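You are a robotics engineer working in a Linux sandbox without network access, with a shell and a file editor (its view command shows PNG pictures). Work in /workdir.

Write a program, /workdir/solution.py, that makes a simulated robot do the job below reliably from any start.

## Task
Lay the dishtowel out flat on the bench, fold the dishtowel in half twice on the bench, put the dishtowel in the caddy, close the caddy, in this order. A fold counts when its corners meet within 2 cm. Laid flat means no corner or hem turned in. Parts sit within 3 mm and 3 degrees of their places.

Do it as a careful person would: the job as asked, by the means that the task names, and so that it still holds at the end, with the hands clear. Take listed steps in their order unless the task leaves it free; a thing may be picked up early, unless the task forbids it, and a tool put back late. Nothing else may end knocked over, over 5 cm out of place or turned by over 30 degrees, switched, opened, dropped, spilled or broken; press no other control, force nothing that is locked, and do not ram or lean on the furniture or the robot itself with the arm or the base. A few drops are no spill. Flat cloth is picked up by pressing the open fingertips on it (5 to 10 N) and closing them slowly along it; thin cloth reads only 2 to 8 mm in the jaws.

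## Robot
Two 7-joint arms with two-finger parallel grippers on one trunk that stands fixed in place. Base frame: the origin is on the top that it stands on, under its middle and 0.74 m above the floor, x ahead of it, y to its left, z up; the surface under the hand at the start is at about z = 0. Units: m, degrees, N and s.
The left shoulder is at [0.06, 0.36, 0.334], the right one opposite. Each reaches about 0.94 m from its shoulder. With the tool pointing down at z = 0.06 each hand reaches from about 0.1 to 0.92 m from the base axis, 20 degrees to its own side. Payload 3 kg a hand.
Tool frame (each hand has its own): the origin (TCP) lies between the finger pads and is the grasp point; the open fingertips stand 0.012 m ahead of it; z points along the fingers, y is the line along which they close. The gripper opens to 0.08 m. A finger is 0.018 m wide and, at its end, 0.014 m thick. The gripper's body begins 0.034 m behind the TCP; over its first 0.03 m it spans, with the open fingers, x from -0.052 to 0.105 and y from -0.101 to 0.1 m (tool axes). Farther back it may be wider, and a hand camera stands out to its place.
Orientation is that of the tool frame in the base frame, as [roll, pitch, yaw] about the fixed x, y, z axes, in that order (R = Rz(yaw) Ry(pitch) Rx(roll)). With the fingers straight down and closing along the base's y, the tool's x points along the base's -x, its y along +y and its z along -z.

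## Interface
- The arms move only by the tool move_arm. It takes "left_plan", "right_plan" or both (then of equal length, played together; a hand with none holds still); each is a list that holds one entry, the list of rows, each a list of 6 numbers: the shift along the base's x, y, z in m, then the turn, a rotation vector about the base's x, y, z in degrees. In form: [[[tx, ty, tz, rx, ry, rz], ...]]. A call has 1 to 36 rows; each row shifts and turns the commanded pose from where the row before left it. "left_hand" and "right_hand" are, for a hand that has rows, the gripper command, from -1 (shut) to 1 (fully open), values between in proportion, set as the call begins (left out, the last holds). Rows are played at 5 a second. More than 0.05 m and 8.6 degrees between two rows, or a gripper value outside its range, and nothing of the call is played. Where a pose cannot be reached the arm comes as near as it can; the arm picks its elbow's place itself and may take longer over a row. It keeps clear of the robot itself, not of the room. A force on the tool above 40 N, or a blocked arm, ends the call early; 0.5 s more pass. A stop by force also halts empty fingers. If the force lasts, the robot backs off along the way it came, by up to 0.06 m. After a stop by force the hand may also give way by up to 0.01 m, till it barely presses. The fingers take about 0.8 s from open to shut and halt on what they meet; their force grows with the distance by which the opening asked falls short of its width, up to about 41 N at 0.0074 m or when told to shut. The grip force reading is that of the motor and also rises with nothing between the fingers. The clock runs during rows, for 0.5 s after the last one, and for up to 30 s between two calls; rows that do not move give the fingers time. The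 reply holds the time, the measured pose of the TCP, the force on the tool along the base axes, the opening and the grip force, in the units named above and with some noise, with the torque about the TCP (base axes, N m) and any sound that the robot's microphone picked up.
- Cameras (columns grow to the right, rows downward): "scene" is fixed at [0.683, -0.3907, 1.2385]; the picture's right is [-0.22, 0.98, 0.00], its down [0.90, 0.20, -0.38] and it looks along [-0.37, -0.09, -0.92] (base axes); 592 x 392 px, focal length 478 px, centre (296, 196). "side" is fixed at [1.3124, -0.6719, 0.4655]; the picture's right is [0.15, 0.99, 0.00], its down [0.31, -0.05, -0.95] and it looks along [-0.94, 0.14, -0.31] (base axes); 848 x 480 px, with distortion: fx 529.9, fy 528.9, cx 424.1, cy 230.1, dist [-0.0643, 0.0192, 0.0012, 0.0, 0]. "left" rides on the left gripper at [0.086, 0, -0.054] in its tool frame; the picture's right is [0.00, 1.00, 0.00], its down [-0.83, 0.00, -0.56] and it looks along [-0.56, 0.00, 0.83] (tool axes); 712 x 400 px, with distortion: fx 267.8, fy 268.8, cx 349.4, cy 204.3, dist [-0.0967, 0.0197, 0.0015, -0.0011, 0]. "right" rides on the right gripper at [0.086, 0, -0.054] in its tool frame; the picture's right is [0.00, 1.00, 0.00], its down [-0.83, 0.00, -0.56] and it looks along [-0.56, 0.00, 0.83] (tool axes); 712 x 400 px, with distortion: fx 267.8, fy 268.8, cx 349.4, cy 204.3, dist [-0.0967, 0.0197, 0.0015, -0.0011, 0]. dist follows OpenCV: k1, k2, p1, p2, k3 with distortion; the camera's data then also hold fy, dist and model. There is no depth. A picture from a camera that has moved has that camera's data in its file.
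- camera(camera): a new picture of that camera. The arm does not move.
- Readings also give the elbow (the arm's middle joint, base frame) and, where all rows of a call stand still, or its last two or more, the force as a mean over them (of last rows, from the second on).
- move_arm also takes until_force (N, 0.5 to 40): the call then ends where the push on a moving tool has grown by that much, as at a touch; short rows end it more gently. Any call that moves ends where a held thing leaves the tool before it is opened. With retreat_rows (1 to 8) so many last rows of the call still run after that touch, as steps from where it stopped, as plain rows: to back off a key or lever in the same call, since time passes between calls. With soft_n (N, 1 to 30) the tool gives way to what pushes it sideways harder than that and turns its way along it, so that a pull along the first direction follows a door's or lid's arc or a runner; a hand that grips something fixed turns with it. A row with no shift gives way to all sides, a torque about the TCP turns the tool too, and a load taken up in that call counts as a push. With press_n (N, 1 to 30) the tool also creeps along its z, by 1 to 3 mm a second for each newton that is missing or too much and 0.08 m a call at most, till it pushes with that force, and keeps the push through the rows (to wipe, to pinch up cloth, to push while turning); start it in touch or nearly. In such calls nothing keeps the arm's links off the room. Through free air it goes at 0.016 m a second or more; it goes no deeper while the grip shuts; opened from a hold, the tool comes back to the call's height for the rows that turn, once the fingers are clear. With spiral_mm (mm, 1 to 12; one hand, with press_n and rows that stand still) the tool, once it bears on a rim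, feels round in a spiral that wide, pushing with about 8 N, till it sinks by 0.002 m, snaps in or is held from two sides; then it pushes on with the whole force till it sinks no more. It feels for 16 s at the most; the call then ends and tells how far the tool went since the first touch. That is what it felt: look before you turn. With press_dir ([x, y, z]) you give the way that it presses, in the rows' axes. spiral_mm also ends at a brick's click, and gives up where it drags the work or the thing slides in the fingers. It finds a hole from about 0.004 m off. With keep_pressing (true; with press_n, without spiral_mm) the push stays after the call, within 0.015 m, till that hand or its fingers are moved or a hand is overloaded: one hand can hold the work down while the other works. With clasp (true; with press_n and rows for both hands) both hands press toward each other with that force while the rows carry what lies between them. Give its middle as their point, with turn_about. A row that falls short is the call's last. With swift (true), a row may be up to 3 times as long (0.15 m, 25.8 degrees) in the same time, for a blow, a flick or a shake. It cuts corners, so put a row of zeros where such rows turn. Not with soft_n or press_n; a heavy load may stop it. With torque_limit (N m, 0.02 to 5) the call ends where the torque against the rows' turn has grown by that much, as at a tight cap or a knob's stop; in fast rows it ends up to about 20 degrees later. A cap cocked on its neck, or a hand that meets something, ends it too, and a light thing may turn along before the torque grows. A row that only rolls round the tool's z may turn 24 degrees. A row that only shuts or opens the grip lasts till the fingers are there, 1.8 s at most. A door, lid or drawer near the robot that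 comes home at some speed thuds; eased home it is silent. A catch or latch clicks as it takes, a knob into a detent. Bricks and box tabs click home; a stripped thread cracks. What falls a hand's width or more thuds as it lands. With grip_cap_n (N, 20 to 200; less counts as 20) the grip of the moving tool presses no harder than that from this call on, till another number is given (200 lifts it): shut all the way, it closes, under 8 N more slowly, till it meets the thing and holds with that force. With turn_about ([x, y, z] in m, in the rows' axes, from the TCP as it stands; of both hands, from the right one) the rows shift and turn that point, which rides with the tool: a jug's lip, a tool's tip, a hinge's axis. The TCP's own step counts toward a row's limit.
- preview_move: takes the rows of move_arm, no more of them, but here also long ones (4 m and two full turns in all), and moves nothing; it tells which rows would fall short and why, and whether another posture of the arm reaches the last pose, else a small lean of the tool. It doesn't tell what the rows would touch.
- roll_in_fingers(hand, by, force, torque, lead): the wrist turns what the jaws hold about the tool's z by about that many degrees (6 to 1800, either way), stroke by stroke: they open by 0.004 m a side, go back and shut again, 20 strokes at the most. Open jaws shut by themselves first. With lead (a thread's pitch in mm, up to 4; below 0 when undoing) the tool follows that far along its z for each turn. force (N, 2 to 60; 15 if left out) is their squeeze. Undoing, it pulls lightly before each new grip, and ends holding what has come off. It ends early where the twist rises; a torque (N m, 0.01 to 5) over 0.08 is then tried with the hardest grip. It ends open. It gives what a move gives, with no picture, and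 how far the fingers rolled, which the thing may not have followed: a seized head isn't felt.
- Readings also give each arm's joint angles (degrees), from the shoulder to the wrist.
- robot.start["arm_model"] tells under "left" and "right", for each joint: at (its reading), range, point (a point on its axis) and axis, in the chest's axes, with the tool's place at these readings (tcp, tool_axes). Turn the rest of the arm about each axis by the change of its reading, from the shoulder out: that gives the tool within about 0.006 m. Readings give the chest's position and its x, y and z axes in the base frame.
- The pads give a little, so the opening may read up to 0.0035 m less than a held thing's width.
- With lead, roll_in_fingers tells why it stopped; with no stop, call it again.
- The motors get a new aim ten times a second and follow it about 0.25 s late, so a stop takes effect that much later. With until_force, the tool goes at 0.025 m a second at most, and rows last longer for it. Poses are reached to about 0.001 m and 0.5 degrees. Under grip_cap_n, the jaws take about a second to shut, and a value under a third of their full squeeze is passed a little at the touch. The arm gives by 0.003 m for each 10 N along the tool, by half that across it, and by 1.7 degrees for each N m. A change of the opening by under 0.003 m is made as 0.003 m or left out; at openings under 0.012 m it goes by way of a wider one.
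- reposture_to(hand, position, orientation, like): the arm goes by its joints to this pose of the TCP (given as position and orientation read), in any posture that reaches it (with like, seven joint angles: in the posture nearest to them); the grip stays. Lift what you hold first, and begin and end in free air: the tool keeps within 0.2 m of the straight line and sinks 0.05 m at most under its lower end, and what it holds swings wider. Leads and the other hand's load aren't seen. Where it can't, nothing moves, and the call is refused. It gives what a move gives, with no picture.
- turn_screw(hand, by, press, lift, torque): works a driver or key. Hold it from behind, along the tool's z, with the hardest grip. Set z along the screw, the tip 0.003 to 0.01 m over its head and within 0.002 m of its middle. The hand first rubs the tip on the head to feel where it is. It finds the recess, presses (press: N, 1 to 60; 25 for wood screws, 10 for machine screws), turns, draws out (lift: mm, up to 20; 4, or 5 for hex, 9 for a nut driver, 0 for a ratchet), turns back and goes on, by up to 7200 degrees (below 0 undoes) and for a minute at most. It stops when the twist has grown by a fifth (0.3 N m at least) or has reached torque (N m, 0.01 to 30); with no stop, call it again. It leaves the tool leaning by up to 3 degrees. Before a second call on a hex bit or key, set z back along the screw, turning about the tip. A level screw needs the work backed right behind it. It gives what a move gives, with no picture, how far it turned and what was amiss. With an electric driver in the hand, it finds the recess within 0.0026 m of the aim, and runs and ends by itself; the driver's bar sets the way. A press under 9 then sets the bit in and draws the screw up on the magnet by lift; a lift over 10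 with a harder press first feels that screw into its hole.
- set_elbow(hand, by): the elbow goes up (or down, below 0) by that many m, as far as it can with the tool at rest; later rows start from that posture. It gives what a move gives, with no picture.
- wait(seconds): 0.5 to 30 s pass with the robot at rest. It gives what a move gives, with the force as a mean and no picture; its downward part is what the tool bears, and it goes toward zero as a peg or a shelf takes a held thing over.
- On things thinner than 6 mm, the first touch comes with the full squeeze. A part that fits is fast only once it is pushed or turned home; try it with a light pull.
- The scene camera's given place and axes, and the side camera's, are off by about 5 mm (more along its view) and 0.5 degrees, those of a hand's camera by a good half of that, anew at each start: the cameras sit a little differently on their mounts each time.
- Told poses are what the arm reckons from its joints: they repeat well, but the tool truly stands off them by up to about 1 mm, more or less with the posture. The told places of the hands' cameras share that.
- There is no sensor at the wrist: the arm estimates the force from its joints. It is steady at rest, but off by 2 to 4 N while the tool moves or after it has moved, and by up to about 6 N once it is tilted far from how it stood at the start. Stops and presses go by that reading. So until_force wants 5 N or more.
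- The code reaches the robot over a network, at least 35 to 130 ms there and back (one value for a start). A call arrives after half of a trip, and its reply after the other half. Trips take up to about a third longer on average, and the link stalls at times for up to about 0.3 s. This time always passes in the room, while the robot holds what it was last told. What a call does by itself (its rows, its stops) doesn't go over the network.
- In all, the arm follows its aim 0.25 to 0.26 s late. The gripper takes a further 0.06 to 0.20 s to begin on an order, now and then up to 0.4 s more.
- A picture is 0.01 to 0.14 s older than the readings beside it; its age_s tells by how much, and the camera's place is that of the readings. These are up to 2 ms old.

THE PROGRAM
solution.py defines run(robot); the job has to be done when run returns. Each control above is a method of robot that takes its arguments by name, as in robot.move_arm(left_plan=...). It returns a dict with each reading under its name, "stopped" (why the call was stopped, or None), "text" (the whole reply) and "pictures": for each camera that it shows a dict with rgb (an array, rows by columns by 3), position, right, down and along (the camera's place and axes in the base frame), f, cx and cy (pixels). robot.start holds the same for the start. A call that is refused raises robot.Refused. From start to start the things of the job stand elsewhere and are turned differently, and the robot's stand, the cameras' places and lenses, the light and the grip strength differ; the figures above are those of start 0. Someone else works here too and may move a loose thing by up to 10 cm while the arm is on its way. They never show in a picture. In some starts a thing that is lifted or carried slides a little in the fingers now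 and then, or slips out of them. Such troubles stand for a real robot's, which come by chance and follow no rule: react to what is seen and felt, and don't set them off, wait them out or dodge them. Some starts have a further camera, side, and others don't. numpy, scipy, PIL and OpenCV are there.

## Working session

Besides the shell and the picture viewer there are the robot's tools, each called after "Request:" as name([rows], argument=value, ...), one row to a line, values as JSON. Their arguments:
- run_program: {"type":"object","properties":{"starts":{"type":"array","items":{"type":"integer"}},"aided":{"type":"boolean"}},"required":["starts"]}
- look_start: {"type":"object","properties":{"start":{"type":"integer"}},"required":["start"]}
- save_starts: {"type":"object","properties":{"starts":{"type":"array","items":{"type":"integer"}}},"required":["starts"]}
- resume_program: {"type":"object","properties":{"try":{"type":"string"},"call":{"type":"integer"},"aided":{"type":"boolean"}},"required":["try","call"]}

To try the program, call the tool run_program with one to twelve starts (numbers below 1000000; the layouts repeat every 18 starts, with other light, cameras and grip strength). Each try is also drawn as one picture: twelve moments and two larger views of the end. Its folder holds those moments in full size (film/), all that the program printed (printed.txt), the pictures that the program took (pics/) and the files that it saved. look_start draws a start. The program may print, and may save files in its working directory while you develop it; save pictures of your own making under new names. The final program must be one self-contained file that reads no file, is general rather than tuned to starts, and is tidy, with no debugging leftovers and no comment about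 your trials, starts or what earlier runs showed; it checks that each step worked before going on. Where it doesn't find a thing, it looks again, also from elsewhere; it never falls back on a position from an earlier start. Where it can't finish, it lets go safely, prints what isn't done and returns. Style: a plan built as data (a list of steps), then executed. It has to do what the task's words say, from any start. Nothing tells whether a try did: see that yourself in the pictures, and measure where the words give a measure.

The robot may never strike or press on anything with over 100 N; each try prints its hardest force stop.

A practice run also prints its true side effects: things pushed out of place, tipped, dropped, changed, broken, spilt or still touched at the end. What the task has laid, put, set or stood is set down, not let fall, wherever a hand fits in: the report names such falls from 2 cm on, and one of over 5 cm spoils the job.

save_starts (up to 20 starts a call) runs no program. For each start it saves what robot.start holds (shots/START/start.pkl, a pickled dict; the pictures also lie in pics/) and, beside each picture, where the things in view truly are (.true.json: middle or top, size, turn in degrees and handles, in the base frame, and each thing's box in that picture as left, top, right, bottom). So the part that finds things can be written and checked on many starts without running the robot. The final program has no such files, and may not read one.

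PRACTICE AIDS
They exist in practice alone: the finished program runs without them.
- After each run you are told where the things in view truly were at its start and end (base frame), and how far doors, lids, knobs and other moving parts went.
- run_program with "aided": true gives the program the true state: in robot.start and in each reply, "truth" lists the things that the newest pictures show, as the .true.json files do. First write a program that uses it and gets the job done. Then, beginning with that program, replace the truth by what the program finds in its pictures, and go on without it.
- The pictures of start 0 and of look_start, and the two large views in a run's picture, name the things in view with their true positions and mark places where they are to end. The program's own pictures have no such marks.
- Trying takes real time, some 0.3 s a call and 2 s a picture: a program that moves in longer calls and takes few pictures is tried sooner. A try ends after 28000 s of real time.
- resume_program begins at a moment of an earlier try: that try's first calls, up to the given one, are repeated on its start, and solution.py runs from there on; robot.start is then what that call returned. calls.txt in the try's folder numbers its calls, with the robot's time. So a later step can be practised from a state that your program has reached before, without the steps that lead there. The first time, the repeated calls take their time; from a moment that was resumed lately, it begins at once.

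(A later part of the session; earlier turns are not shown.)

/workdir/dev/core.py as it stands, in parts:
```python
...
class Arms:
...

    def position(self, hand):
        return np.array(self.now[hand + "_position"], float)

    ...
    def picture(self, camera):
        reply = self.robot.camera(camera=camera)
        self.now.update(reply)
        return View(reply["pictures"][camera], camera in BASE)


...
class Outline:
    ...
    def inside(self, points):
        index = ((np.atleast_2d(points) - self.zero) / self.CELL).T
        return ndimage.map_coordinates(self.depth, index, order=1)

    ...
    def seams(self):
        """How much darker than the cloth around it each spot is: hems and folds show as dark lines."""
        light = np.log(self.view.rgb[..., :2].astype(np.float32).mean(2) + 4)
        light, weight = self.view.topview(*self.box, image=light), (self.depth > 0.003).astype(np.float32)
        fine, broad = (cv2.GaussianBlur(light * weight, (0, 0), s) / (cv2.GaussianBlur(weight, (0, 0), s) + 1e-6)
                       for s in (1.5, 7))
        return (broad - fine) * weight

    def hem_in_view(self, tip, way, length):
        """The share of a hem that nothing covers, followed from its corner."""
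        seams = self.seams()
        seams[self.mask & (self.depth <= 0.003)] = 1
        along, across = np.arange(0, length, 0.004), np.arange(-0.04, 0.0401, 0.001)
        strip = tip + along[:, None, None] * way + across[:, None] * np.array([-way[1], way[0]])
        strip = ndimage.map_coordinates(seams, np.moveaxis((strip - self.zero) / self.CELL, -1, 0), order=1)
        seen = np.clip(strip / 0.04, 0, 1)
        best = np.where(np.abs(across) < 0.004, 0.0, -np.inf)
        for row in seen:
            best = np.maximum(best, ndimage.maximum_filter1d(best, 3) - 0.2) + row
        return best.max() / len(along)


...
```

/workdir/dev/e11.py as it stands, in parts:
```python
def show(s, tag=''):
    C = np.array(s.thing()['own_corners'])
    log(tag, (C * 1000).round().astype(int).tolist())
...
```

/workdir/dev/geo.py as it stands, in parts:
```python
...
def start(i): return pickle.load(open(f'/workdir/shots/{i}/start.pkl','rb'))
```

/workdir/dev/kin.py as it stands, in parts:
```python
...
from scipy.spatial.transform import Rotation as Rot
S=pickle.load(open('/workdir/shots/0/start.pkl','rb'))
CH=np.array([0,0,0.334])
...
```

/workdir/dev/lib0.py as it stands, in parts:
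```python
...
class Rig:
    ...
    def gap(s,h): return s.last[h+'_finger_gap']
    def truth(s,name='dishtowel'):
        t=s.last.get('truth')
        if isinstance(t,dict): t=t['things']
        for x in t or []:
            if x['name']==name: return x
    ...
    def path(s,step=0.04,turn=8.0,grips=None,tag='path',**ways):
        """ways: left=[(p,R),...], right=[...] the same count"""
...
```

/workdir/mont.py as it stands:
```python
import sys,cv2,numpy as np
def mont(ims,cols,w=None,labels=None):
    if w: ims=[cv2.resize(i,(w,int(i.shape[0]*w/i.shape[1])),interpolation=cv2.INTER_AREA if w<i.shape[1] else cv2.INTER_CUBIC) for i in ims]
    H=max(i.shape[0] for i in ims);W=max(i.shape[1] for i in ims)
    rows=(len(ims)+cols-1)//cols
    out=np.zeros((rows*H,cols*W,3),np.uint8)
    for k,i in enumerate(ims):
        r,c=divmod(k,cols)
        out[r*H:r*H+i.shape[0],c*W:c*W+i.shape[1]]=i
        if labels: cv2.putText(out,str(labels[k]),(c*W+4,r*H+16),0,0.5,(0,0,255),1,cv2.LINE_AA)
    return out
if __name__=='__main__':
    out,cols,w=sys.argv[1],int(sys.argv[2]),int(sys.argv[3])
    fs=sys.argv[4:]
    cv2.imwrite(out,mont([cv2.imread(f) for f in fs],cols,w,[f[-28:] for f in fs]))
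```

```bash
mkdir -p /workdir/src; cd /workdir/src; cat > a_motion.py <<'EOF'
"""Lays the dishtowel flat, folds it twice, puts it in the caddy and closes the caddy."""
from collections import namedtuple

import cv2
import numpy as np
from scipy import ndimage, optimize
from scipy.spatial.transform import Rotation

HANDS = ("left", "right")
BASE = {"left": np.array([0.06, 0.36]), "right": np.array([0.06, -0.36])}
SHOULDER_HEIGHT = 0.334
FINGERTIP = 0.012
CLOTH = 0.004
TOWEL = np.array([0.41, 0.296])
BOX = np.array([0.26, 0.20])
BOX_HEIGHTS = {"caddy": (0.0, 0.055), "lid": (0.010, 0.014)}
BENCH_FRONT = 0.542


class Trouble(Exception):
    """A move or a check did not come out as it should."""


# ---------------------------------------------------------------- geometry

# The hand camera looks towards yaw and the fingers close across it. A lean tips the
# fingers towards yaw, a roll towards yaw + 90.
Pose = namedtuple("Pose", "p yaw lean roll")
Box = namedtuple("Box", "centre yaw")


def unit(v):
    return np.asarray(v, float) / max(np.linalg.norm(v), 1e-9)


def heading(degrees):
    return np.array([np.cos(np.radians(degrees)), np.sin(np.radians(degrees))])


def bearing(v):
    return float(np.degrees(np.arctan2(v[1], v[0])))


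def apart(a, b):
    return float(np.linalg.norm(np.subtract(a[:2], b[:2])))


def near(angle, to, period=360.0):
    return to + (angle - to + period / 2) % period - period / 2


def at(xy, z, yaw=0.0, lean=0.0, roll=0.0):
    return Pose(np.array([xy[0], xy[1], z], float), float(yaw), float(lean), float(roll))


def lifted(pose, z):
    return at(pose.p, z, *pose[1:])


def axes(pose):
    turn = Rotation.from_euler("yxz", [-pose.lean, pose.roll, pose.yaw], degrees=True)
    return turn.as_matrix() @ np.diag([-1.0, 1.0, -1.0])


def blend(a, b, t, around=None):
    p = a.p + t * (b.p - a.p)
    if around is not None:
        u, v = a.p[:2] - around, b.p[:2] - around
        radius = (1 - t) * np.linalg.norm(u) + t * np.linalg.norm(v)
        p[:2] = around + radius * heading((1 - t) * bearing(u) + t * bearing(v))
    return Pose(p, *(u + t * (v - u) for u, v in zip(a[1:], b[1:])))


def easy_yaw(hand, p):
    """The yaw at which the last joint stands in the middle of its range."""
    return bearing(p[:2] - BASE[hand]) + (45 if hand == "right" else -45)


def reachable(hand, pose):
    fingers = axes(pose)[:, 2]
    flange = pose.p - 0.21 * fingers - np.r_[BASE[hand], SHOULDER_HEIGHT]
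    wrist = flange - 0.088 * unit(flange - fingers * (flange @ fingers))
    return 0.225 < np.linalg.norm(wrist) < 0.70 and abs(pose.yaw - easy_yaw(hand, pose.p)) < 150


def hand_corners(pose):
    """The corners of the gripper's body, with its camera, on the side of the fingers."""
    corners = [(x, y, -0.034) for x, half in ((-0.052, 0.101), (0.05, 0.101), (0.115, 0.035)) for y in (-half, half)]
    return pose.p + np.array(corners) @ axes(pose).T


def box_corners(box):
    u, v = BOX[0] / 2 * heading(box.yaw), BOX[1] / 2 * heading(box.yaw + 90)
    return box.centre + np.array([u + v, u - v, -u - v, -u + v])


def outside_box(points, box, rounding=0.01):
    """How far points lie outside the footprint of the caddy or its lid (below 0: inside)."""
    q = (np.asarray(points)[..., :2] - box.centre) @ np.c_[heading(box.yaw), heading(box.yaw + 90)]
    q = np.abs(q) - BOX / 2 + rounding
    return np.linalg.norm(np.maximum(q, 0), axis=-1) + np.minimum(q.max(-1), 0) - rounding


# ---------------------------------------------------------------- arms

class Arms:
    def __init__(self, robot):
        self.robot = robot
        self.now = dict(robot.start)

    def position(self, hand):
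        return np.array(self.now[hand + "_position"], float)

    def rotation(self, hand):
        return Rotation.from_euler("xyz", self.now[hand + "_orientation"], degrees=True).as_matrix()

    def pose(self, hand):
        turn = Rotation.from_matrix(self.rotation(hand) @ np.diag([-1.0, 1.0, -1.0]))
        pitch, roll, yaw = turn.as_euler("yxz", degrees=True)
        p = self.position(hand)
        return Pose(p, near(yaw, easy_yaw(hand, p)), -pitch, roll)

    def gap(self, hand):
        return self.now[hand + "_finger_gap"]

    def push(self, hand):
        return self.now[hand + "_contact_force"][2]

    def holds(self, hand):
        return 0.0012 < self.gap(hand) < 0.026

    def call(self, control, **arguments):
        try:
            reply = getattr(self.robot, control)(**arguments)
        except self.robot.Refused as refusal:
            raise Trouble(f"{control} was refused: {refusal}") from None
        self.now.update(reply)
        return reply

    def play(self, rows, gap=None, **options):
        for first in range(0, len(next(iter(rows.values()))), 36):
            plans = {hand + "_plan": [part[first:first + 36]] for hand, part in rows.items()}
            grips = {} if gap is None else {hand + "_hand": float(np.clip(gap / 0.04 - 1, -1, 1)) for hand in rows}
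            stopped = self.call("move_arm", **plans, **grips, **options)["stopped"]
            if stopped:
                return stopped
        return None

    def rest(self, hands, rows=1, gap=None, **options):
        return self.play({hand: [[0.0] * 6] * rows for hand in hands}, gap, **options)

    def move(self, ways, gap=None, step=0.045, swing=False, feel=None):
        """Takes the hands through their poses together. With feel (N), tells if a touch ended the move."""
        ways = {hand: [self.pose(hand)] + ([way] if isinstance(way, Pose) else list(way)) for hand, way in ways.items()}
        trails = {hand: [] for hand in ways}
        for leg in range(1, len(next(iter(ways.values())))):
            legs = {hand: (way[leg - 1], way[leg], BASE[hand] if swing else None) for hand, way in ways.items()}
            count = 1
            for a, b, around in legs.values():
                line = [blend(a, b, t, around).p for t in np.linspace(0, 1, 9)]
                length = 8 * np.linalg.norm(np.diff(line, axis=0), axis=1).max()
                count = max(count, int(np.ceil(max(length / step, np.linalg.norm(np.subtract(b[1:], a[1:])) / 8))))
            for hand, (a, b, around) in legs.items():
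                trails[hand] += [blend(a, b, (i + 1) / count, around) for i in range(count)]
        rows = {hand: self.rows(hand, trail) for hand, trail in trails.items()}
        stopped = self.play(rows, gap, **({"until_force": feel} if feel else {}))
        if stopped and feel and "force" in stopped:
            return True
        if stopped:
            raise Trouble(stopped)
        for hand, way in ways.items():
            if np.linalg.norm(self.position(hand) - way[-1].p) > 0.007:
                raise Trouble(f"the {hand} hand fell short of its pose")
        return False

    def rows(self, hand, trail):
        p, r, rows = self.position(hand), self.rotation(hand), []
        for pose in trail:
            turn = Rotation.from_matrix(axes(pose) @ r.T).as_rotvec(degrees=True)
            turn *= min(1.0, 8.5 / max(np.linalg.norm(turn), 1e-9))
            rows.append([*map(float, pose.p - p), *map(float, turn)])
            p, r = pose.p, Rotation.from_rotvec(turn, degrees=True).as_matrix() @ r
        return rows

    def rise(self, hands, z=0.11):
        low = {hand: lifted(self.pose(hand), z) for hand in hands if self.position(hand)[2] < z - 0.01}
        if low:
            self.move(low)

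    def travel(self, poses, gap=None):
        """Takes empty hands to poses in free air and leaves their elbows up."""
        self.rise(poses)
        try:
            self.move(poses, gap, swing=True)
        except Trouble:
            if self.now["stopped"]:
                raise
        for hand, pose in poses.items():
            if self.wound_up(hand) or np.linalg.norm(self.position(hand) - pose.p) > 0.007:
                self.reposture(hand, pose)

    def wound_up(self, hand):
        sideways = (self.now[hand + "_elbow"][:2] - BASE[hand]) @ heading(easy_yaw(hand, self.position(hand))
                                                                         + (45 if hand == "right" else 135))
        return abs(self.now[hand + "_joint angles"][2]) > 75 or abs(sideways) > 0.17

    def reposture(self, hand, pose):
        azimuth, side = bearing(pose.p[:2] - BASE[hand]), 1 if hand == "right" else -1
        self.call("reposture_to", hand=hand, position=pose.p.tolist(),
                  orientation=Rotation.from_matrix(axes(pose)).as_euler("xyz", degrees=True).tolist(),
                  like=[side * azimuth, 10.0, 0.0, 115.0, 0.0, 55.0, side * (azimuth - pose.yaw)])


EOF
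cat > b_vision.py <<'EOF'
# ---------------------------------------------------------------- pictures

class View:
    """A picture with its camera. mount is the camera's shift (m) and turn (rad) on its holder."""

    def __init__(self, picture, mount=np.zeros(6)):
        self.rgb = cv2.GaussianBlur(np.asarray(picture["rgb"], np.float32), (0, 0), 0.7)
        self.told = np.array(picture["position"]), np.array([picture["right"], picture["down"], picture["along"]])
        self.matrix = np.array([[picture["f"], 0, picture["cx"]],
                                [0, picture.get("fy", picture["f"]), picture["cy"]], [0, 0, 1]], float)
        self.dist = np.array(picture.get("dist", [0] * 5), float)
        self.remount(mount)

    def remount(self, mount):
        self.origin = self.told[0] + mount[:3] @ self.told[1]
        self.axes = Rotation.from_rotvec(np.array(mount[3:])).as_matrix() @ self.told[1]

    def project(self, points):
        q = (np.asarray(points, float) - self.origin) @ self.axes.T
        depth = np.maximum(q[..., 2], 1e-6)
        x, y = q[..., 0] / depth, q[..., 1] / depth
        k1, k2, p1, p2, k3 = self.dist
        r = np.minimum(x * x + y * y, 5.0)
        s = 1 + r * (k1 + r * (k2 + r * k3))
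        u = x * s + 2 * p1 * x * y + p2 * (r + 2 * x * x)
        v = y * s + p1 * (r + 2 * y * y) + 2 * p2 * x * y
        return np.stack([u, v], -1) * self.matrix.diagonal()[:2] + self.matrix[:2, 2] - 0.5

    def sights(self, pixels):
        """The lines of sight through pixels, in the camera's axes."""
        flat = np.asarray(pixels, float).reshape(-1, 1, 2) + 0.5
        flat = cv2.undistortPointsIter(flat, self.matrix, self.dist, None, None, (3, 30, 1e-9)).reshape(-1, 2)
        return np.c_[flat, np.ones(len(flat))]

    def on_level(self, sights, z):
        d = sights @ self.axes
        return self.origin[:2] + d[:, :2] * ((z - self.origin[2]) / np.minimum(d[:, 2:], -1e-3))

    def in_the_clear(self, pixels):
        """Which pixels lie away from the picture's border and from the hand's own fingers."""
        u, v = np.asarray(pixels, float).T
        right, down = ((np.c_[u, v] - self.matrix[:2, 2]) / self.matrix[0, 0]).T
        fingers = (down > 0.29) & (np.abs(right) < 0.35 + 0.9 * down)
        return (u > 3) & (v > 3) & (u < self.rgb.shape[1] - 4) & (v < self.rgb.shape[0] - 4) & ~fingers

    def yellow(self):
        r, g, b = np.moveaxis(self.rgb, -1, 0)
        return (np.minimum(r, g) - b) / (np.maximum(r, g) + 8)

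    def teal_shapes(self):
        """For each teal thing, the lines of sight that graze it."""
        r, g, b = np.moveaxis(self.rgb, -1, 0)
        teal = np.minimum(g, b) - r
        labels, count = ndimage.label(teal > 0.22 * (np.maximum(g, b) + 8))
        edge = cv2.resize(teal - 0.5 * ndimage.grey_dilation(teal, 5), None, fx=3, fy=3, interpolation=cv2.INTER_CUBIC)
        covered = ndimage.binary_dilation(self.yellow() > 0.25, iterations=2)
        shapes = []
        for label in np.nonzero(np.bincount(labels.ravel())[1:] > 1200)[0] + 1:
            blob = np.kron(labels == label, np.ones((3, 3), np.uint8))
            inner, outer = (change(blob, np.ones((11, 11))) > 0 for change in (cv2.erode, cv2.dilate))
            mask = (inner | (outer & (edge > 0))).astype(np.uint8)
            ring = max(cv2.findContours(mask, cv2.RETR_EXTERNAL, cv2.CHAIN_APPROX_NONE)[0], key=len)[::6, 0]
            pixels = (ring - 1) / 3
            usable = self.in_the_clear(pixels) & ~covered[ring[:, 1] // 3, ring[:, 0] // 3]
            shapes.append(Shape(self, self.sights(pixels), usable))
        return shapes

    def from_above(self, image, low, high, z, cell):
        x, y = np.meshgrid(np.arange(low[0], high[0], cell), np.arange(low[1], high[1], cell), indexing="ij")
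        pixels = self.project(np.stack([x, y, np.full_like(x, z)], -1)).astype(np.float32)
        return cv2.remap(image, pixels[..., 0], pixels[..., 1], cv2.INTER_LINEAR)


class Shape:
    """The silhouette of the caddy or of its lid."""

    def __init__(self, view, sights, usable):
        self.view, self.sights, self.seen = view, sights[usable], usable.mean()
        centre, size, angle = cv2.minAreaRect(view.on_level(sights, 0.03).astype(np.float32))
        self.rough = Box(np.array(centre), angle + (0 if size[0] > size[1] else 90))

    def misfit(self, box, heights):
        return np.min([outside_box(self.view.on_level(self.sights, z), box) for z in np.linspace(*heights, 4)], 0)

    def fit(self, heights):
        """The best place for a box that spans these heights, and how far the silhouette is off it."""
        best = optimize.least_squares(lambda v: self.misfit(Box(v[:2], v[2]), heights),
                                      np.r_[self.rough.centre, self.rough.yaw], loss="soft_l1", f_scale=0.001,
                                      x_scale=[0.001, 0.001, 0.5])
        return Box(best.x[:2], near(best.x[2], 0, 180)), float(np.percentile(np.abs(best.fun), 70))


def camera_mount(shapes, box, heights):
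    """How a hand camera sits on its holder, from its views of one box."""
    scale = np.array([0.003] * 3 + [0.005] * 3 + [0.001, 0.001, 0.5, 0.0005])

    def misfit(v):
        mount, place = (v * scale)[:6], (v * scale)[6:]
        for shape in shapes:
            shape.view.remount(mount)
        moved = Box(box.centre + place[:2], box.yaw + place[2])
        return np.concatenate([(shape.misfit(moved, heights) - place[3]) / 0.001 for shape in shapes]
                              + [v[:6], v[9:]])

    return (optimize.least_squares(misfit, np.zeros(10), loss="soft_l1").x * scale)[:6]


Corner = namedtuple("Corner", "tip inward flaw sides")


class Outline:
    """The towel's silhouette, taken as lying at height z."""

    CELL = 0.001

    def __init__(self, view, z=CLOTH):
        self.view, self.z, self.area = view, z, 0.0
        yellow = view.yellow()
        pixels = np.argwhere(yellow > 0.38)[::7]
        if len(pixels) < 40:
            return
        spots = view.on_level(view.sights(pixels[:, ::-1]), z)
        on_bench = (spots[:, 0] < BENCH_FRONT) & (np.linalg.norm(spots - view.origin[:2], axis=1) < 0.7)
        if on_bench.sum() < 40:
            return
        level = 0.55 * np.median(yellow[tuple(pixels[on_bench].T)])
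        self.low = spots[on_bench].min(0) - 0.03
        self.high = np.minimum(spots[on_bench].max(0) + 0.03, [BENCH_FRONT + 0.004, np.inf])
        top = view.from_above(yellow, self.low, self.high, z, self.CELL)
        labels, count = ndimage.label(top > level)
        sizes = np.bincount(labels[top > max(level, 0.38)], minlength=count + 1)
        if sizes.max() < 1000:
            return
        self.mask = ndimage.binary_fill_holes(labels == sizes.argmax())
        self.points = self.low + np.argwhere(self.mask) * self.CELL
        self.area, self.centre = len(self.points) * self.CELL ** 2, self.points.mean(0)
        self.depth = ndimage.distance_transform_edt(np.pad(self.mask, 1))[1:-1, 1:-1] * self.CELL
        ring = max(cv2.findContours(self.mask.astype(np.uint8), cv2.RETR_EXTERNAL, cv2.CHAIN_APPROX_NONE)[0], key=len)
        ring = ndimage.gaussian_filter1d(ring[:, 0, ::-1].astype(float), 1.0, axis=0, mode="wrap")
        if cv2.contourArea(ring.astype(np.float32), True) < 0:
            ring = ring[::-1]
        ring = np.r_[ring, ring[:1]]
        run = np.r_[0, np.cumsum(np.linalg.norm(np.diff(ring, axis=0), axis=1))]
        ring = np.stack([np.interp(np.arange(int(run[-1])), run, ring[:, i]) for i in (0, 1)], 1)
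        self.ring = self.low + ring * self.CELL

    def sample(self, image, points):
        return ndimage.map_coordinates(image, np.moveaxis((points - self.low) / self.CELL, -1, 0), order=1)

    def corner_at(self, i):
        """The corner at this point of the ring. Its flaw is small where two straight hems meet squarely."""
        count, sides = len(self.ring), []
        for sign in (-1, 1):
            part = self.ring[(i + sign * np.arange(6, 45)) % count]
            middle = part.mean(0)
            way = np.linalg.svd(part - middle, full_matrices=False)[2][0]
            way *= np.sign(way @ (part[-1] - part[0]))
            sides.append((middle, way, np.abs((part - middle) @ [way[1], -way[0]]).max()))
        (m, u, crooked_u), (k, v, crooked_v) = sides
        angle = (bearing(u) - bearing(v)) % 360
        tip, blunt = self.ring[i], 0.02
        if 20 < angle < 160:
            crossing = m + u * np.linalg.solve(np.c_[u, -v], k - m)[0]
            blunt = np.linalg.norm(self.ring[(i + np.arange(-8, 9)) % count] - crossing, axis=1).min()
            tip = crossing if blunt < 0.005 else tip
        flaw = abs(angle - 90) / 10 + blunt / 0.002 + max(crooked_u, crooked_v) / 0.001
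        inward = unit(self.points[np.linalg.norm(self.points - tip, axis=1) < 0.06].mean(0) - tip)
        return Corner(tip, inward, flaw, (u, v))

    def corners(self):
        bend = 0
        for span in (10, 25):
            u, v = np.roll(self.ring, span, 0) - self.ring, np.roll(self.ring, -span, 0) - self.ring
            bend = bend + np.degrees(np.arctan2(u[:, 1], u[:, 0]) - np.arctan2(v[:, 1], v[:, 0])) % 360 / 2
        peaks = np.nonzero((bend == ndimage.minimum_filter1d(bend, 31, mode="wrap")) & (bend < 145))[0]
        return sorted((self.corner_at(i) for i in peaks), key=lambda corner: corner.flaw)

    def farthest(self, point):
        return self.corner_at(int(np.linalg.norm(self.ring - point[:2], axis=1).argmax()))

    def seams(self):
        """How much darker than the cloth around it each spot is: hems and folds show as dark lines."""
        light = np.log(self.view.rgb[..., :2].mean(2) + 4)
        light = self.view.from_above(light, self.low, self.high, self.z, self.CELL)
        weight = (self.depth > 0.003).astype(np.float32)
        fine, broad = (cv2.GaussianBlur(light * weight, (0, 0), s) / (cv2.GaussianBlur(weight, (0, 0), s) + 1e-6)
                       for s in (1.3, 7))
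        return (broad - fine) * weight

    def hem_in_view(self, tip, way, length=0.24):
        """The share of a hem that nothing covers, followed from its corner."""
        seams = self.seams()
        seams[self.mask & (self.depth <= 0.003)] = 1
        along, across = np.arange(0, length, 0.004), np.arange(-0.04, 0.0401, 0.001)
        strip = tip + along[:, None, None] * way + across[:, None] * np.array([-way[1], way[0]])
        best = np.where(np.abs(across) < 0.004, 0.0, -np.inf)
        for row in np.clip(self.sample(seams, strip) / 0.04, 0, 1):
            best = np.maximum(best, ndimage.maximum_filter1d(best, 3) - 0.2) + row
        return best.max() / len(along)

    def oblong(self):
        """The smallest rectangle round it: middle, direction of its length (towards +y), length and width."""
        centre, size, angle = cv2.minAreaRect(self.ring.astype(np.float32))
        return np.array(centre), heading(near(angle + (0 if size[0] > size[1] else 90), 90, 180)), max(size), min(size)

    def edge(self, start, way, breadth=0.02):
        """Where the outline ends on a line from a point inside."""
        offset = self.ring - start
        ahead = offset @ way
        chosen = ahead[(np.abs(offset @ [way[1], -way[0]]) < breadth) & (ahead > 0)]
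        if not len(chosen):
            raise Trouble("the towel's edge is not where it should be")
        return start + way * np.median(chosen[chosen > chosen.max() - 0.015])


EOF
cat > ../dev/dbg.py <<'EOF'


import time as _time, json as _json, os as _os, re as _re
START = int((_re.findall(r'start(\d+)', _os.getcwd()) or [0])[0])
RUN = int((_re.findall(r'runs.(\d+)', _os.getcwd()) or [0])[0])
_T0 = _time.time()
SPY = None
def log(*a):
    with open('log.txt', 'a') as f: print(*[round(x, 4) if isinstance(x, float) else x.round(4).tolist() if isinstance(x, np.ndarray) else x for x in a], file=f)
def true(name='dishtowel'):
    t = SPY.truth
    if isinstance(t, dict): t = t['things']
    for x in t or []:
        if x['name'] == name: return x
def log_corners(tag):
    t = true()
    if t: log('TRUE', tag, (np.array(t['own_corners']) * 1000).round().astype(int).tolist(), t['lies_open'], t['top_z'])
def log_box(kind, box):
    t = true('caddy' if kind == 'caddy' else 'caddy lid')
    log('BOX', kind, box.centre, box.yaw, *(['err', (box.centre - t['centre'][:2]) * 1000, near(box.yaw - t['yaw'] + 90, 0, 180), 'z', t['centre'][2], t['tilt']] if t else []))
class Spy:
    """development wrapper: logs every call"""
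    def __init__(s, robot):
        global SPY
        SPY = s
        s._r = robot; s.start = robot.start; s.Refused = robot.Refused; s.n = 0; s.truth = robot.start.get('truth'); s.t = robot.start['time']
    def __getattr__(s, name):
        def call(**k):
            try: r = getattr(s._r, name)(**k)
            except s.Refused as e:
                log('REFUSED', name, str(e)[:200]); raise
            s.n += 1
            if r.get('truth'): s.truth = r['truth']
            s.t = r.get('time', s.t)
            head = f"[{s.n} t={s.t:.1f} rt={_time.time()-_T0:.0f}]"
            if name == 'camera':
                t = true()
                log(head, 'pic', k['camera'], *([t['own_corners'], t['lies_open'], t['top_z']] if t else []))
                p = r['pictures'][k['camera']]
                cv2.imwrite(f"v{s.n:03d}_{k['camera']}.png", np.ascontiguousarray(p['rgb'][:, :, ::-1]))
                _json.dump({**{a: np.asarray(b).tolist() for a, b in p.items() if a != 'rgb'}, 'truth': s.truth,
                            'now': {a: b for a, b in r.items() if a.endswith(('_position', '_orientation', '_gap'))}},
                           open(f"v{s.n:03d}_{k['camera']}.json", 'w'))
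            elif name == 'preview_move': log(head, r['text'])
            else:
                hs = [h for h in ('left', 'right') if h + '_plan' in k or k.get('hand') == h] or ['left', 'right']
                o = {a: b for a, b in k.items() if not a.endswith('_plan') and a not in ('position', 'orientation', 'like')}
                extra = [l for l in r['text'].split('\n') if l and not l.startswith(('time', 'left_', 'right_', 'chest', 'stopped')) and 'joints allow' not in l]
                log(head, *[f"{h[0].upper()}{np.round(r[h+'_position'],4 if 'until_force' in k or 'press_n' in k else 3).tolist()} F{r[h+'_contact_force'][2]} g{r[h+'_finger_gap']*1000:.1f}/{r[h+'_finger_force']:.0f} j{r[h+'_joint angles'][2]:.0f}" for h in hs],
                    ' '.join(f'{a}={b:.2f}' if isinstance(b,float) else f'{a}={b}' for a, b in o.items()), ('STOP ' + r['stopped'][8:75]) if r['stopped'] else '', *[l[l.find('(')+1:][:130] if 'out of reach' in l else l for l in extra])
                if (r['stopped'] and 'as much as' not in r['stopped']) or any('out of reach' in l for l in extra): log('    joints', *[r[h+'_joint angles'] for h in hs])
            return r
        return call
def side_picture():
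    if 'side' in SPY.start['pictures']: SPY.camera(camera='side')


EOF
cat > ../dev/tools.py <<'EOF'
import sys,glob,json,re,os
sys.path.insert(0,'/workdir')
from mont import mont
exec(open('/workdir/src/a_motion.py').read()+open('/workdir/src/b_vision.py').read())
def mount_of(f):
    try: t=open(os.path.dirname(f)+'/log.txt').read()
    except OSError: return np.zeros(6)
    m=re.findall(r'MOUNT (\[.*?\])',t)
    return np.array(json.loads(m[-1]))/1000 if m and f.endswith('right.png') else np.zeros(6)
def load(f,cal=True):
    p=json.load(open(f[:-4]+'.json'));p['rgb']=cv2.imread(f)[:,:,::-1].copy()
    v=View(p,mount_of(f) if cal else np.zeros(6));v.bgr=np.ascontiguousarray(p['rgb'][:,:,::-1]);v.truth=p.get('truth');v.now=p.get('now');v.name=re.sub(r'.*runs/|start','',f)[:-4];return v
def thing(v,name='dishtowel'):
    t=v.truth
    if isinstance(t,dict): t=t['things']
    for x in t or []:
        if x['name']==name: return x
def top(v,box=(.12,.58,-.75,-.1),cell=.0015,z=CLOTH,marks=True):
    im=v.from_above(v.bgr,(box[0],box[2]),(box[1],box[3]),z,cell)
    im=np.clip(im*(190/max(np.percentile(im,80),1)),0,255).astype(np.uint8)
    t=thing(v)
    if t and marks:
        for i,c in enumerate(t['own_corners']):
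            q=v.on_level(v.sights(v.project(np.array([c]))),z)[0]
            q=(int((q[1]-box[2])/cell),int((q[0]-box[0])/cell));cv2.circle(im,q,2,(0,0,255),-1);cv2.putText(im,str(i),(q[0]+3,q[1]),0,.4,(255,0,0))
    return im
def dirs(run): return sorted(glob.glob(f'/workdir/runs/{run}_start*'),key=lambda d:int(d.split('start')[-1]))
def tagged(d,tag):
    """the pictures that precede log lines starting with tag"""
    out=[];last=None
    for l in open(d+'/log.txt'):
        m=re.match(r'\[(\d+) .*\] pic (\w+)',l)
        if m: last=f'{d}/v{int(m[1]):03d}_{m[2]}.png'
        elif re.match(tag,l) and last and last not in out: out.append(last)
    return out
def sheet(fs,cols=4,out='/workdir/m1.png',raw=None,**k):
    V=[load(f) for f in fs]
    cv2.imwrite(out,mont([v.bgr if raw else top(v,**k) for v in V],cols,raw,[v.name for v in V]))
EOF
cd /workdir; python3 -c "
import sys;sys.path.insert(0,'dev')
from tools import *
import time
for f in ['runs/030_start12/v019_right.png','runs/029_start12/v014_right.png','runs/027_start12/v020_right.png','runs/021_start12/v020_right.png']+sorted(glob.glob('runs/011_start3/v*right.png'))[-1:]:
    v=load(f);t0=time.time()
    for s in v.teal_shapes():
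        print(v.name,'seen %.2f'%s.seen,len(s.sights),[(k,s.fit(h)[0].centre.round(4),round(s.fit(h)[0].yaw,1),round(s.fit(h)[1]*1000,2)) for k,h in BOX_HEIGHTS.items()])
    print(time.time()-t0)
"
```

```text
030_12/v019_right seen 0.73 347 [('caddy', array([ 0.3876, -0.0371]), np.float64(-89.7), 5.0), ('lid', array([ 0.3774, -0.0369]), np.float64(-89.7), 27.42)]
0.12044382095336914
029_12/v014_right seen 0.73 349 [('caddy', array([ 0.3402, -0.0421]), np.float64(0.2), 4.5), ('lid', array([ 0.3397, -0.0525]), np.float64(0.2), 28.58)]
0.10340118408203125
027_12/v020_right seen 1.00 420 [('caddy', array([ 0.4047, -0.7677]), np.float64(-0.5), 34.19), ('lid', array([ 0.3873, -0.7642]), np.float64(-0.4), 1.33)]
027_12/v020_right seen 0.50 76 [('caddy', array([ 0.2688, -0.2075]), np.float64(46.6), 35.59), ('lid', array([ 0.44  , -0.2359]), np.float64(1.8), 1.73)]
0.778806209564209
021_12/v020_right seen 0.72 346 [('caddy', array([ 0.3481, -0.0416]), np.float64(0.1), 4.93), ('lid', array([ 0.349 , -0.0518]), np.float64(0.1), 27.47)]
0.09725546836853027
011_3/v065_right seen 1.00 321 [('caddy', array([ 0.3455, -0.0409]), np.float64(0.0), 1.06), ('lid', array([ 0.339 , -0.0179]), np.float64(-0.9), 30.75)]
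011_3/v065_right seen 1.00 261 [('caddy', array([ 0.3952, -0.8092]), np.float64(-86.6), 18.59), ('lid', array([ 0.3921, -0.8025]), np.float64(-87.1), 0.74)]
0.15639066696166992
```

```bash
cd /workdir && ls && cat src/a_motion.py
```

```text
dev
lg
m1.png
m2.png
m3.png
mont.py
pics
runs
shots
solution.py
src
start0
"""Lays the dishtowel flat, folds it twice, puts it in the caddy and closes the caddy."""
from collections import namedtuple

import cv2
import numpy as np
from scipy import ndimage, optimize
from scipy.spatial.transform import Rotation

HANDS = ("left", "right")
BASE = {"left": np.array([0.06, 0.36]), "right": np.array([0.06, -0.36])}
SHOULDER_HEIGHT = 0.334
FINGERTIP = 0.012
CLOTH = 0.004
TOWEL = np.array([0.41, 0.296])
BOX = np.array([0.26, 0.20])
BOX_HEIGHTS = {"caddy": (0.0, 0.055), "lid": (0.010, 0.014)}
BENCH_FRONT = 0.542


class Trouble(Exception):
    """A move or a check did not come out as it should."""


# ---------------------------------------------------------------- geometry

# The hand camera looks towards yaw and the fingers close across it. A lean tips the
# fingers towards yaw, a roll towards yaw + 90.
Pose = namedtuple("Pose", "p yaw lean roll")
Box = namedtuple("Box", "centre yaw")


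def unit(v):
    return np.asarray(v, float) / max(np.linalg.norm(v), 1e-9)


def heading(degrees):
    return np.array([np.cos(np.radians(degrees)), np.sin(np.radians(degrees))])


def bearing(v):
    return float(np.degrees(np.arctan2(v[1], v[0])))


def apart(a, b):
    return float(np.linalg.norm(np.subtract(a[:2], b[:2])))


def near(angle, to, period=360.0):
    return to + (angle - to + period / 2) % period - period / 2


def at(xy, z, yaw=0.0, lean=0.0, roll=0.0):
    return Pose(np.array([xy[0], xy[1], z], float), float(yaw), float(lean), float(roll))


def lifted(pose, z):
    return at(pose.p, z, *pose[1:])


def axes(pose):
    turn = Rotation.from_euler("yxz", [-pose.lean, pose.roll, pose.yaw], degrees=True)
    return turn.as_matrix() @ np.diag([-1.0, 1.0, -1.0])


def blend(a, b, t, around=None):
    p = a.p + t * (b.p - a.p)
    if around is not None:
        u, v = a.p[:2] - around, b.p[:2] - around
        radius = (1 - t) * np.linalg.norm(u) + t * np.linalg.norm(v)
        p[:2] = around + radius * heading((1 - t) * bearing(u) + t * bearing(v))
    return Pose(p, *(u + t * (v - u) for u, v in zip(a[1:], b[1:])))


def easy_yaw(hand, p):
    """The yaw at which the last joint stands in the middle of its range."""
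    return bearing(p[:2] - BASE[hand]) + (45 if hand == "right" else -45)


def reachable(hand, pose):
    fingers = axes(pose)[:, 2]
    flange = pose.p - 0.21 * fingers - np.r_[BASE[hand], SHOULDER_HEIGHT]
    wrist = flange - 0.088 * unit(flange - fingers * (flange @ fingers))
    return 0.225 < np.linalg.norm(wrist) < 0.70 and abs(pose.yaw - easy_yaw(hand, pose.p)) < 150


def hand_corners(pose):
    """The corners of the gripper's body, with its camera, on the side of the fingers."""
    corners = [(x, y, -0.034) for x, half in ((-0.052, 0.101), (0.05, 0.101), (0.115, 0.035)) for y in (-half, half)]
    return pose.p + np.array(corners) @ axes(pose).T


def box_corners(box):
    u, v = BOX[0] / 2 * heading(box.yaw), BOX[1] / 2 * heading(box.yaw + 90)
    return box.centre + np.array([u + v, u - v, -u - v, -u + v])


def outside_box(points, box, rounding=0.01):
    """How far points lie outside the footprint of the caddy or its lid (below 0: inside)."""
    q = (np.asarray(points)[..., :2] - box.centre) @ np.c_[heading(box.yaw), heading(box.yaw + 90)]
    q = np.abs(q) - BOX / 2 + rounding
    return np.linalg.norm(np.maximum(q, 0), axis=-1) + np.minimum(q.max(-1), 0) - rounding


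# ---------------------------------------------------------------- arms

class Arms:
    def __init__(self, robot):
        self.robot = robot
        self.now = dict(robot.start)

    def position(self, hand):
        return np.array(self.now[hand + "_position"], float)

    def rotation(self, hand):
        return Rotation.from_euler("xyz", self.now[hand + "_orientation"], degrees=True).as_matrix()

    def pose(self, hand):
        turn = Rotation.from_matrix(self.rotation(hand) @ np.diag([-1.0, 1.0, -1.0]))
        pitch, roll, yaw = turn.as_euler("yxz", degrees=True)
        p = self.position(hand)
        return Pose(p, near(yaw, easy_yaw(hand, p)), -pitch, roll)

    def gap(self, hand):
        return self.now[hand + "_finger_gap"]

    def push(self, hand):
        return self.now[hand + "_contact_force"][2]

    def holds(self, hand):
        return 0.0012 < self.gap(hand) < 0.026

    def call(self, control, **arguments):
        try:
            reply = getattr(self.robot, control)(**arguments)
        except self.robot.Refused as refusal:
            raise Trouble(f"{control} was refused: {refusal}") from None
        self.now.update(reply)
        return reply

    def play(self, rows, gap=None, **options):
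        for first in range(0, len(next(iter(rows.values()))), 36):
            plans = {hand + "_plan": [part[first:first + 36]] for hand, part in rows.items()}
            grips = {} if gap is None else {hand + "_hand": float(np.clip(gap / 0.04 - 1, -1, 1)) for hand in rows}
            stopped = self.call("move_arm", **plans, **grips, **options)["stopped"]
            if stopped:
                return stopped
        return None

    def rest(self, hands, rows=1, gap=None, **options):
        return self.play({hand: [[0.0] * 6] * rows for hand in hands}, gap, **options)

    def move(self, ways, gap=None, step=0.045, swing=False, feel=None):
        """Takes the hands through their poses together. With feel (N), tells if a touch ended the move."""
        ways = {hand: [self.pose(hand)] + ([way] if isinstance(way, Pose) else list(way)) for hand, way in ways.items()}
        trails = {hand: [] for hand in ways}
        for leg in range(1, len(next(iter(ways.values())))):
            legs = {hand: (way[leg - 1], way[leg], BASE[hand] if swing else None) for hand, way in ways.items()}
            count = 1
            for a, b, around in legs.values():
                line = [blend(a, b, t, around).p for t in np.linspace(0, 1, 9)]
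                length = 8 * np.linalg.norm(np.diff(line, axis=0), axis=1).max()
                count = max(count, int(np.ceil(max(length / step, np.linalg.norm(np.subtract(b[1:], a[1:])) / 8))))
            for hand, (a, b, around) in legs.items():
                trails[hand] += [blend(a, b, (i + 1) / count, around) for i in range(count)]
        rows = {hand: self.rows(hand, trail) for hand, trail in trails.items()}
        stopped = self.play(rows, gap, **({"until_force": feel} if feel else {}))
        if stopped and feel and "force" in stopped:
            return True
        if stopped:
            raise Trouble(stopped)
        for hand, way in ways.items():
            if np.linalg.norm(self.position(hand) - way[-1].p) > 0.007:
                raise Trouble(f"the {hand} hand fell short of its pose")
        return False

    def rows(self, hand, trail):
        p, r, rows = self.position(hand), self.rotation(hand), []
        for pose in trail:
            turn = Rotation.from_matrix(axes(pose) @ r.T).as_rotvec(degrees=True)
            turn *= min(1.0, 8.5 / max(np.linalg.norm(turn), 1e-9))
            rows.append([*map(float, pose.p - p), *map(float, turn)])
            p, r = pose.p, Rotation.from_rotvec(turn, degrees=True).as_matrix() @ r
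        return rows

    def rise(self, hands, z=0.11):
        low = {hand: lifted(self.pose(hand), z) for hand in hands if self.position(hand)[2] < z - 0.01}
        if low:
            self.move(low)

    def travel(self, poses, gap=None):
        """Takes empty hands to poses in free air and leaves their elbows up."""
        self.rise(poses)
        try:
            self.move(poses, gap, swing=True)
        except Trouble:
            if self.now["stopped"]:
                raise
        for hand, pose in poses.items():
            if self.wound_up(hand) or np.linalg.norm(self.position(hand) - pose.p) > 0.007:
                self.reposture(hand, pose)

    def wound_up(self, hand):
        sideways = (self.now[hand + "_elbow"][:2] - BASE[hand]) @ heading(easy_yaw(hand, self.position(hand))
                                                                         + (45 if hand == "right" else 135))
        return abs(self.now[hand + "_joint angles"][2]) > 75 or abs(sideways) > 0.17

    def reposture(self, hand, pose):
        azimuth, side = bearing(pose.p[:2] - BASE[hand]), 1 if hand == "right" else -1
        self.call("reposture_to", hand=hand, position=pose.p.tolist(),
                  orientation=Rotation.from_matrix(axes(pose)).as_euler("xyz", degrees=True).tolist(),
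                  like=[side * azimuth, 10.0, 0.0, 115.0, 0.0, 55.0, side * (azimuth - pose.yaw)])
```

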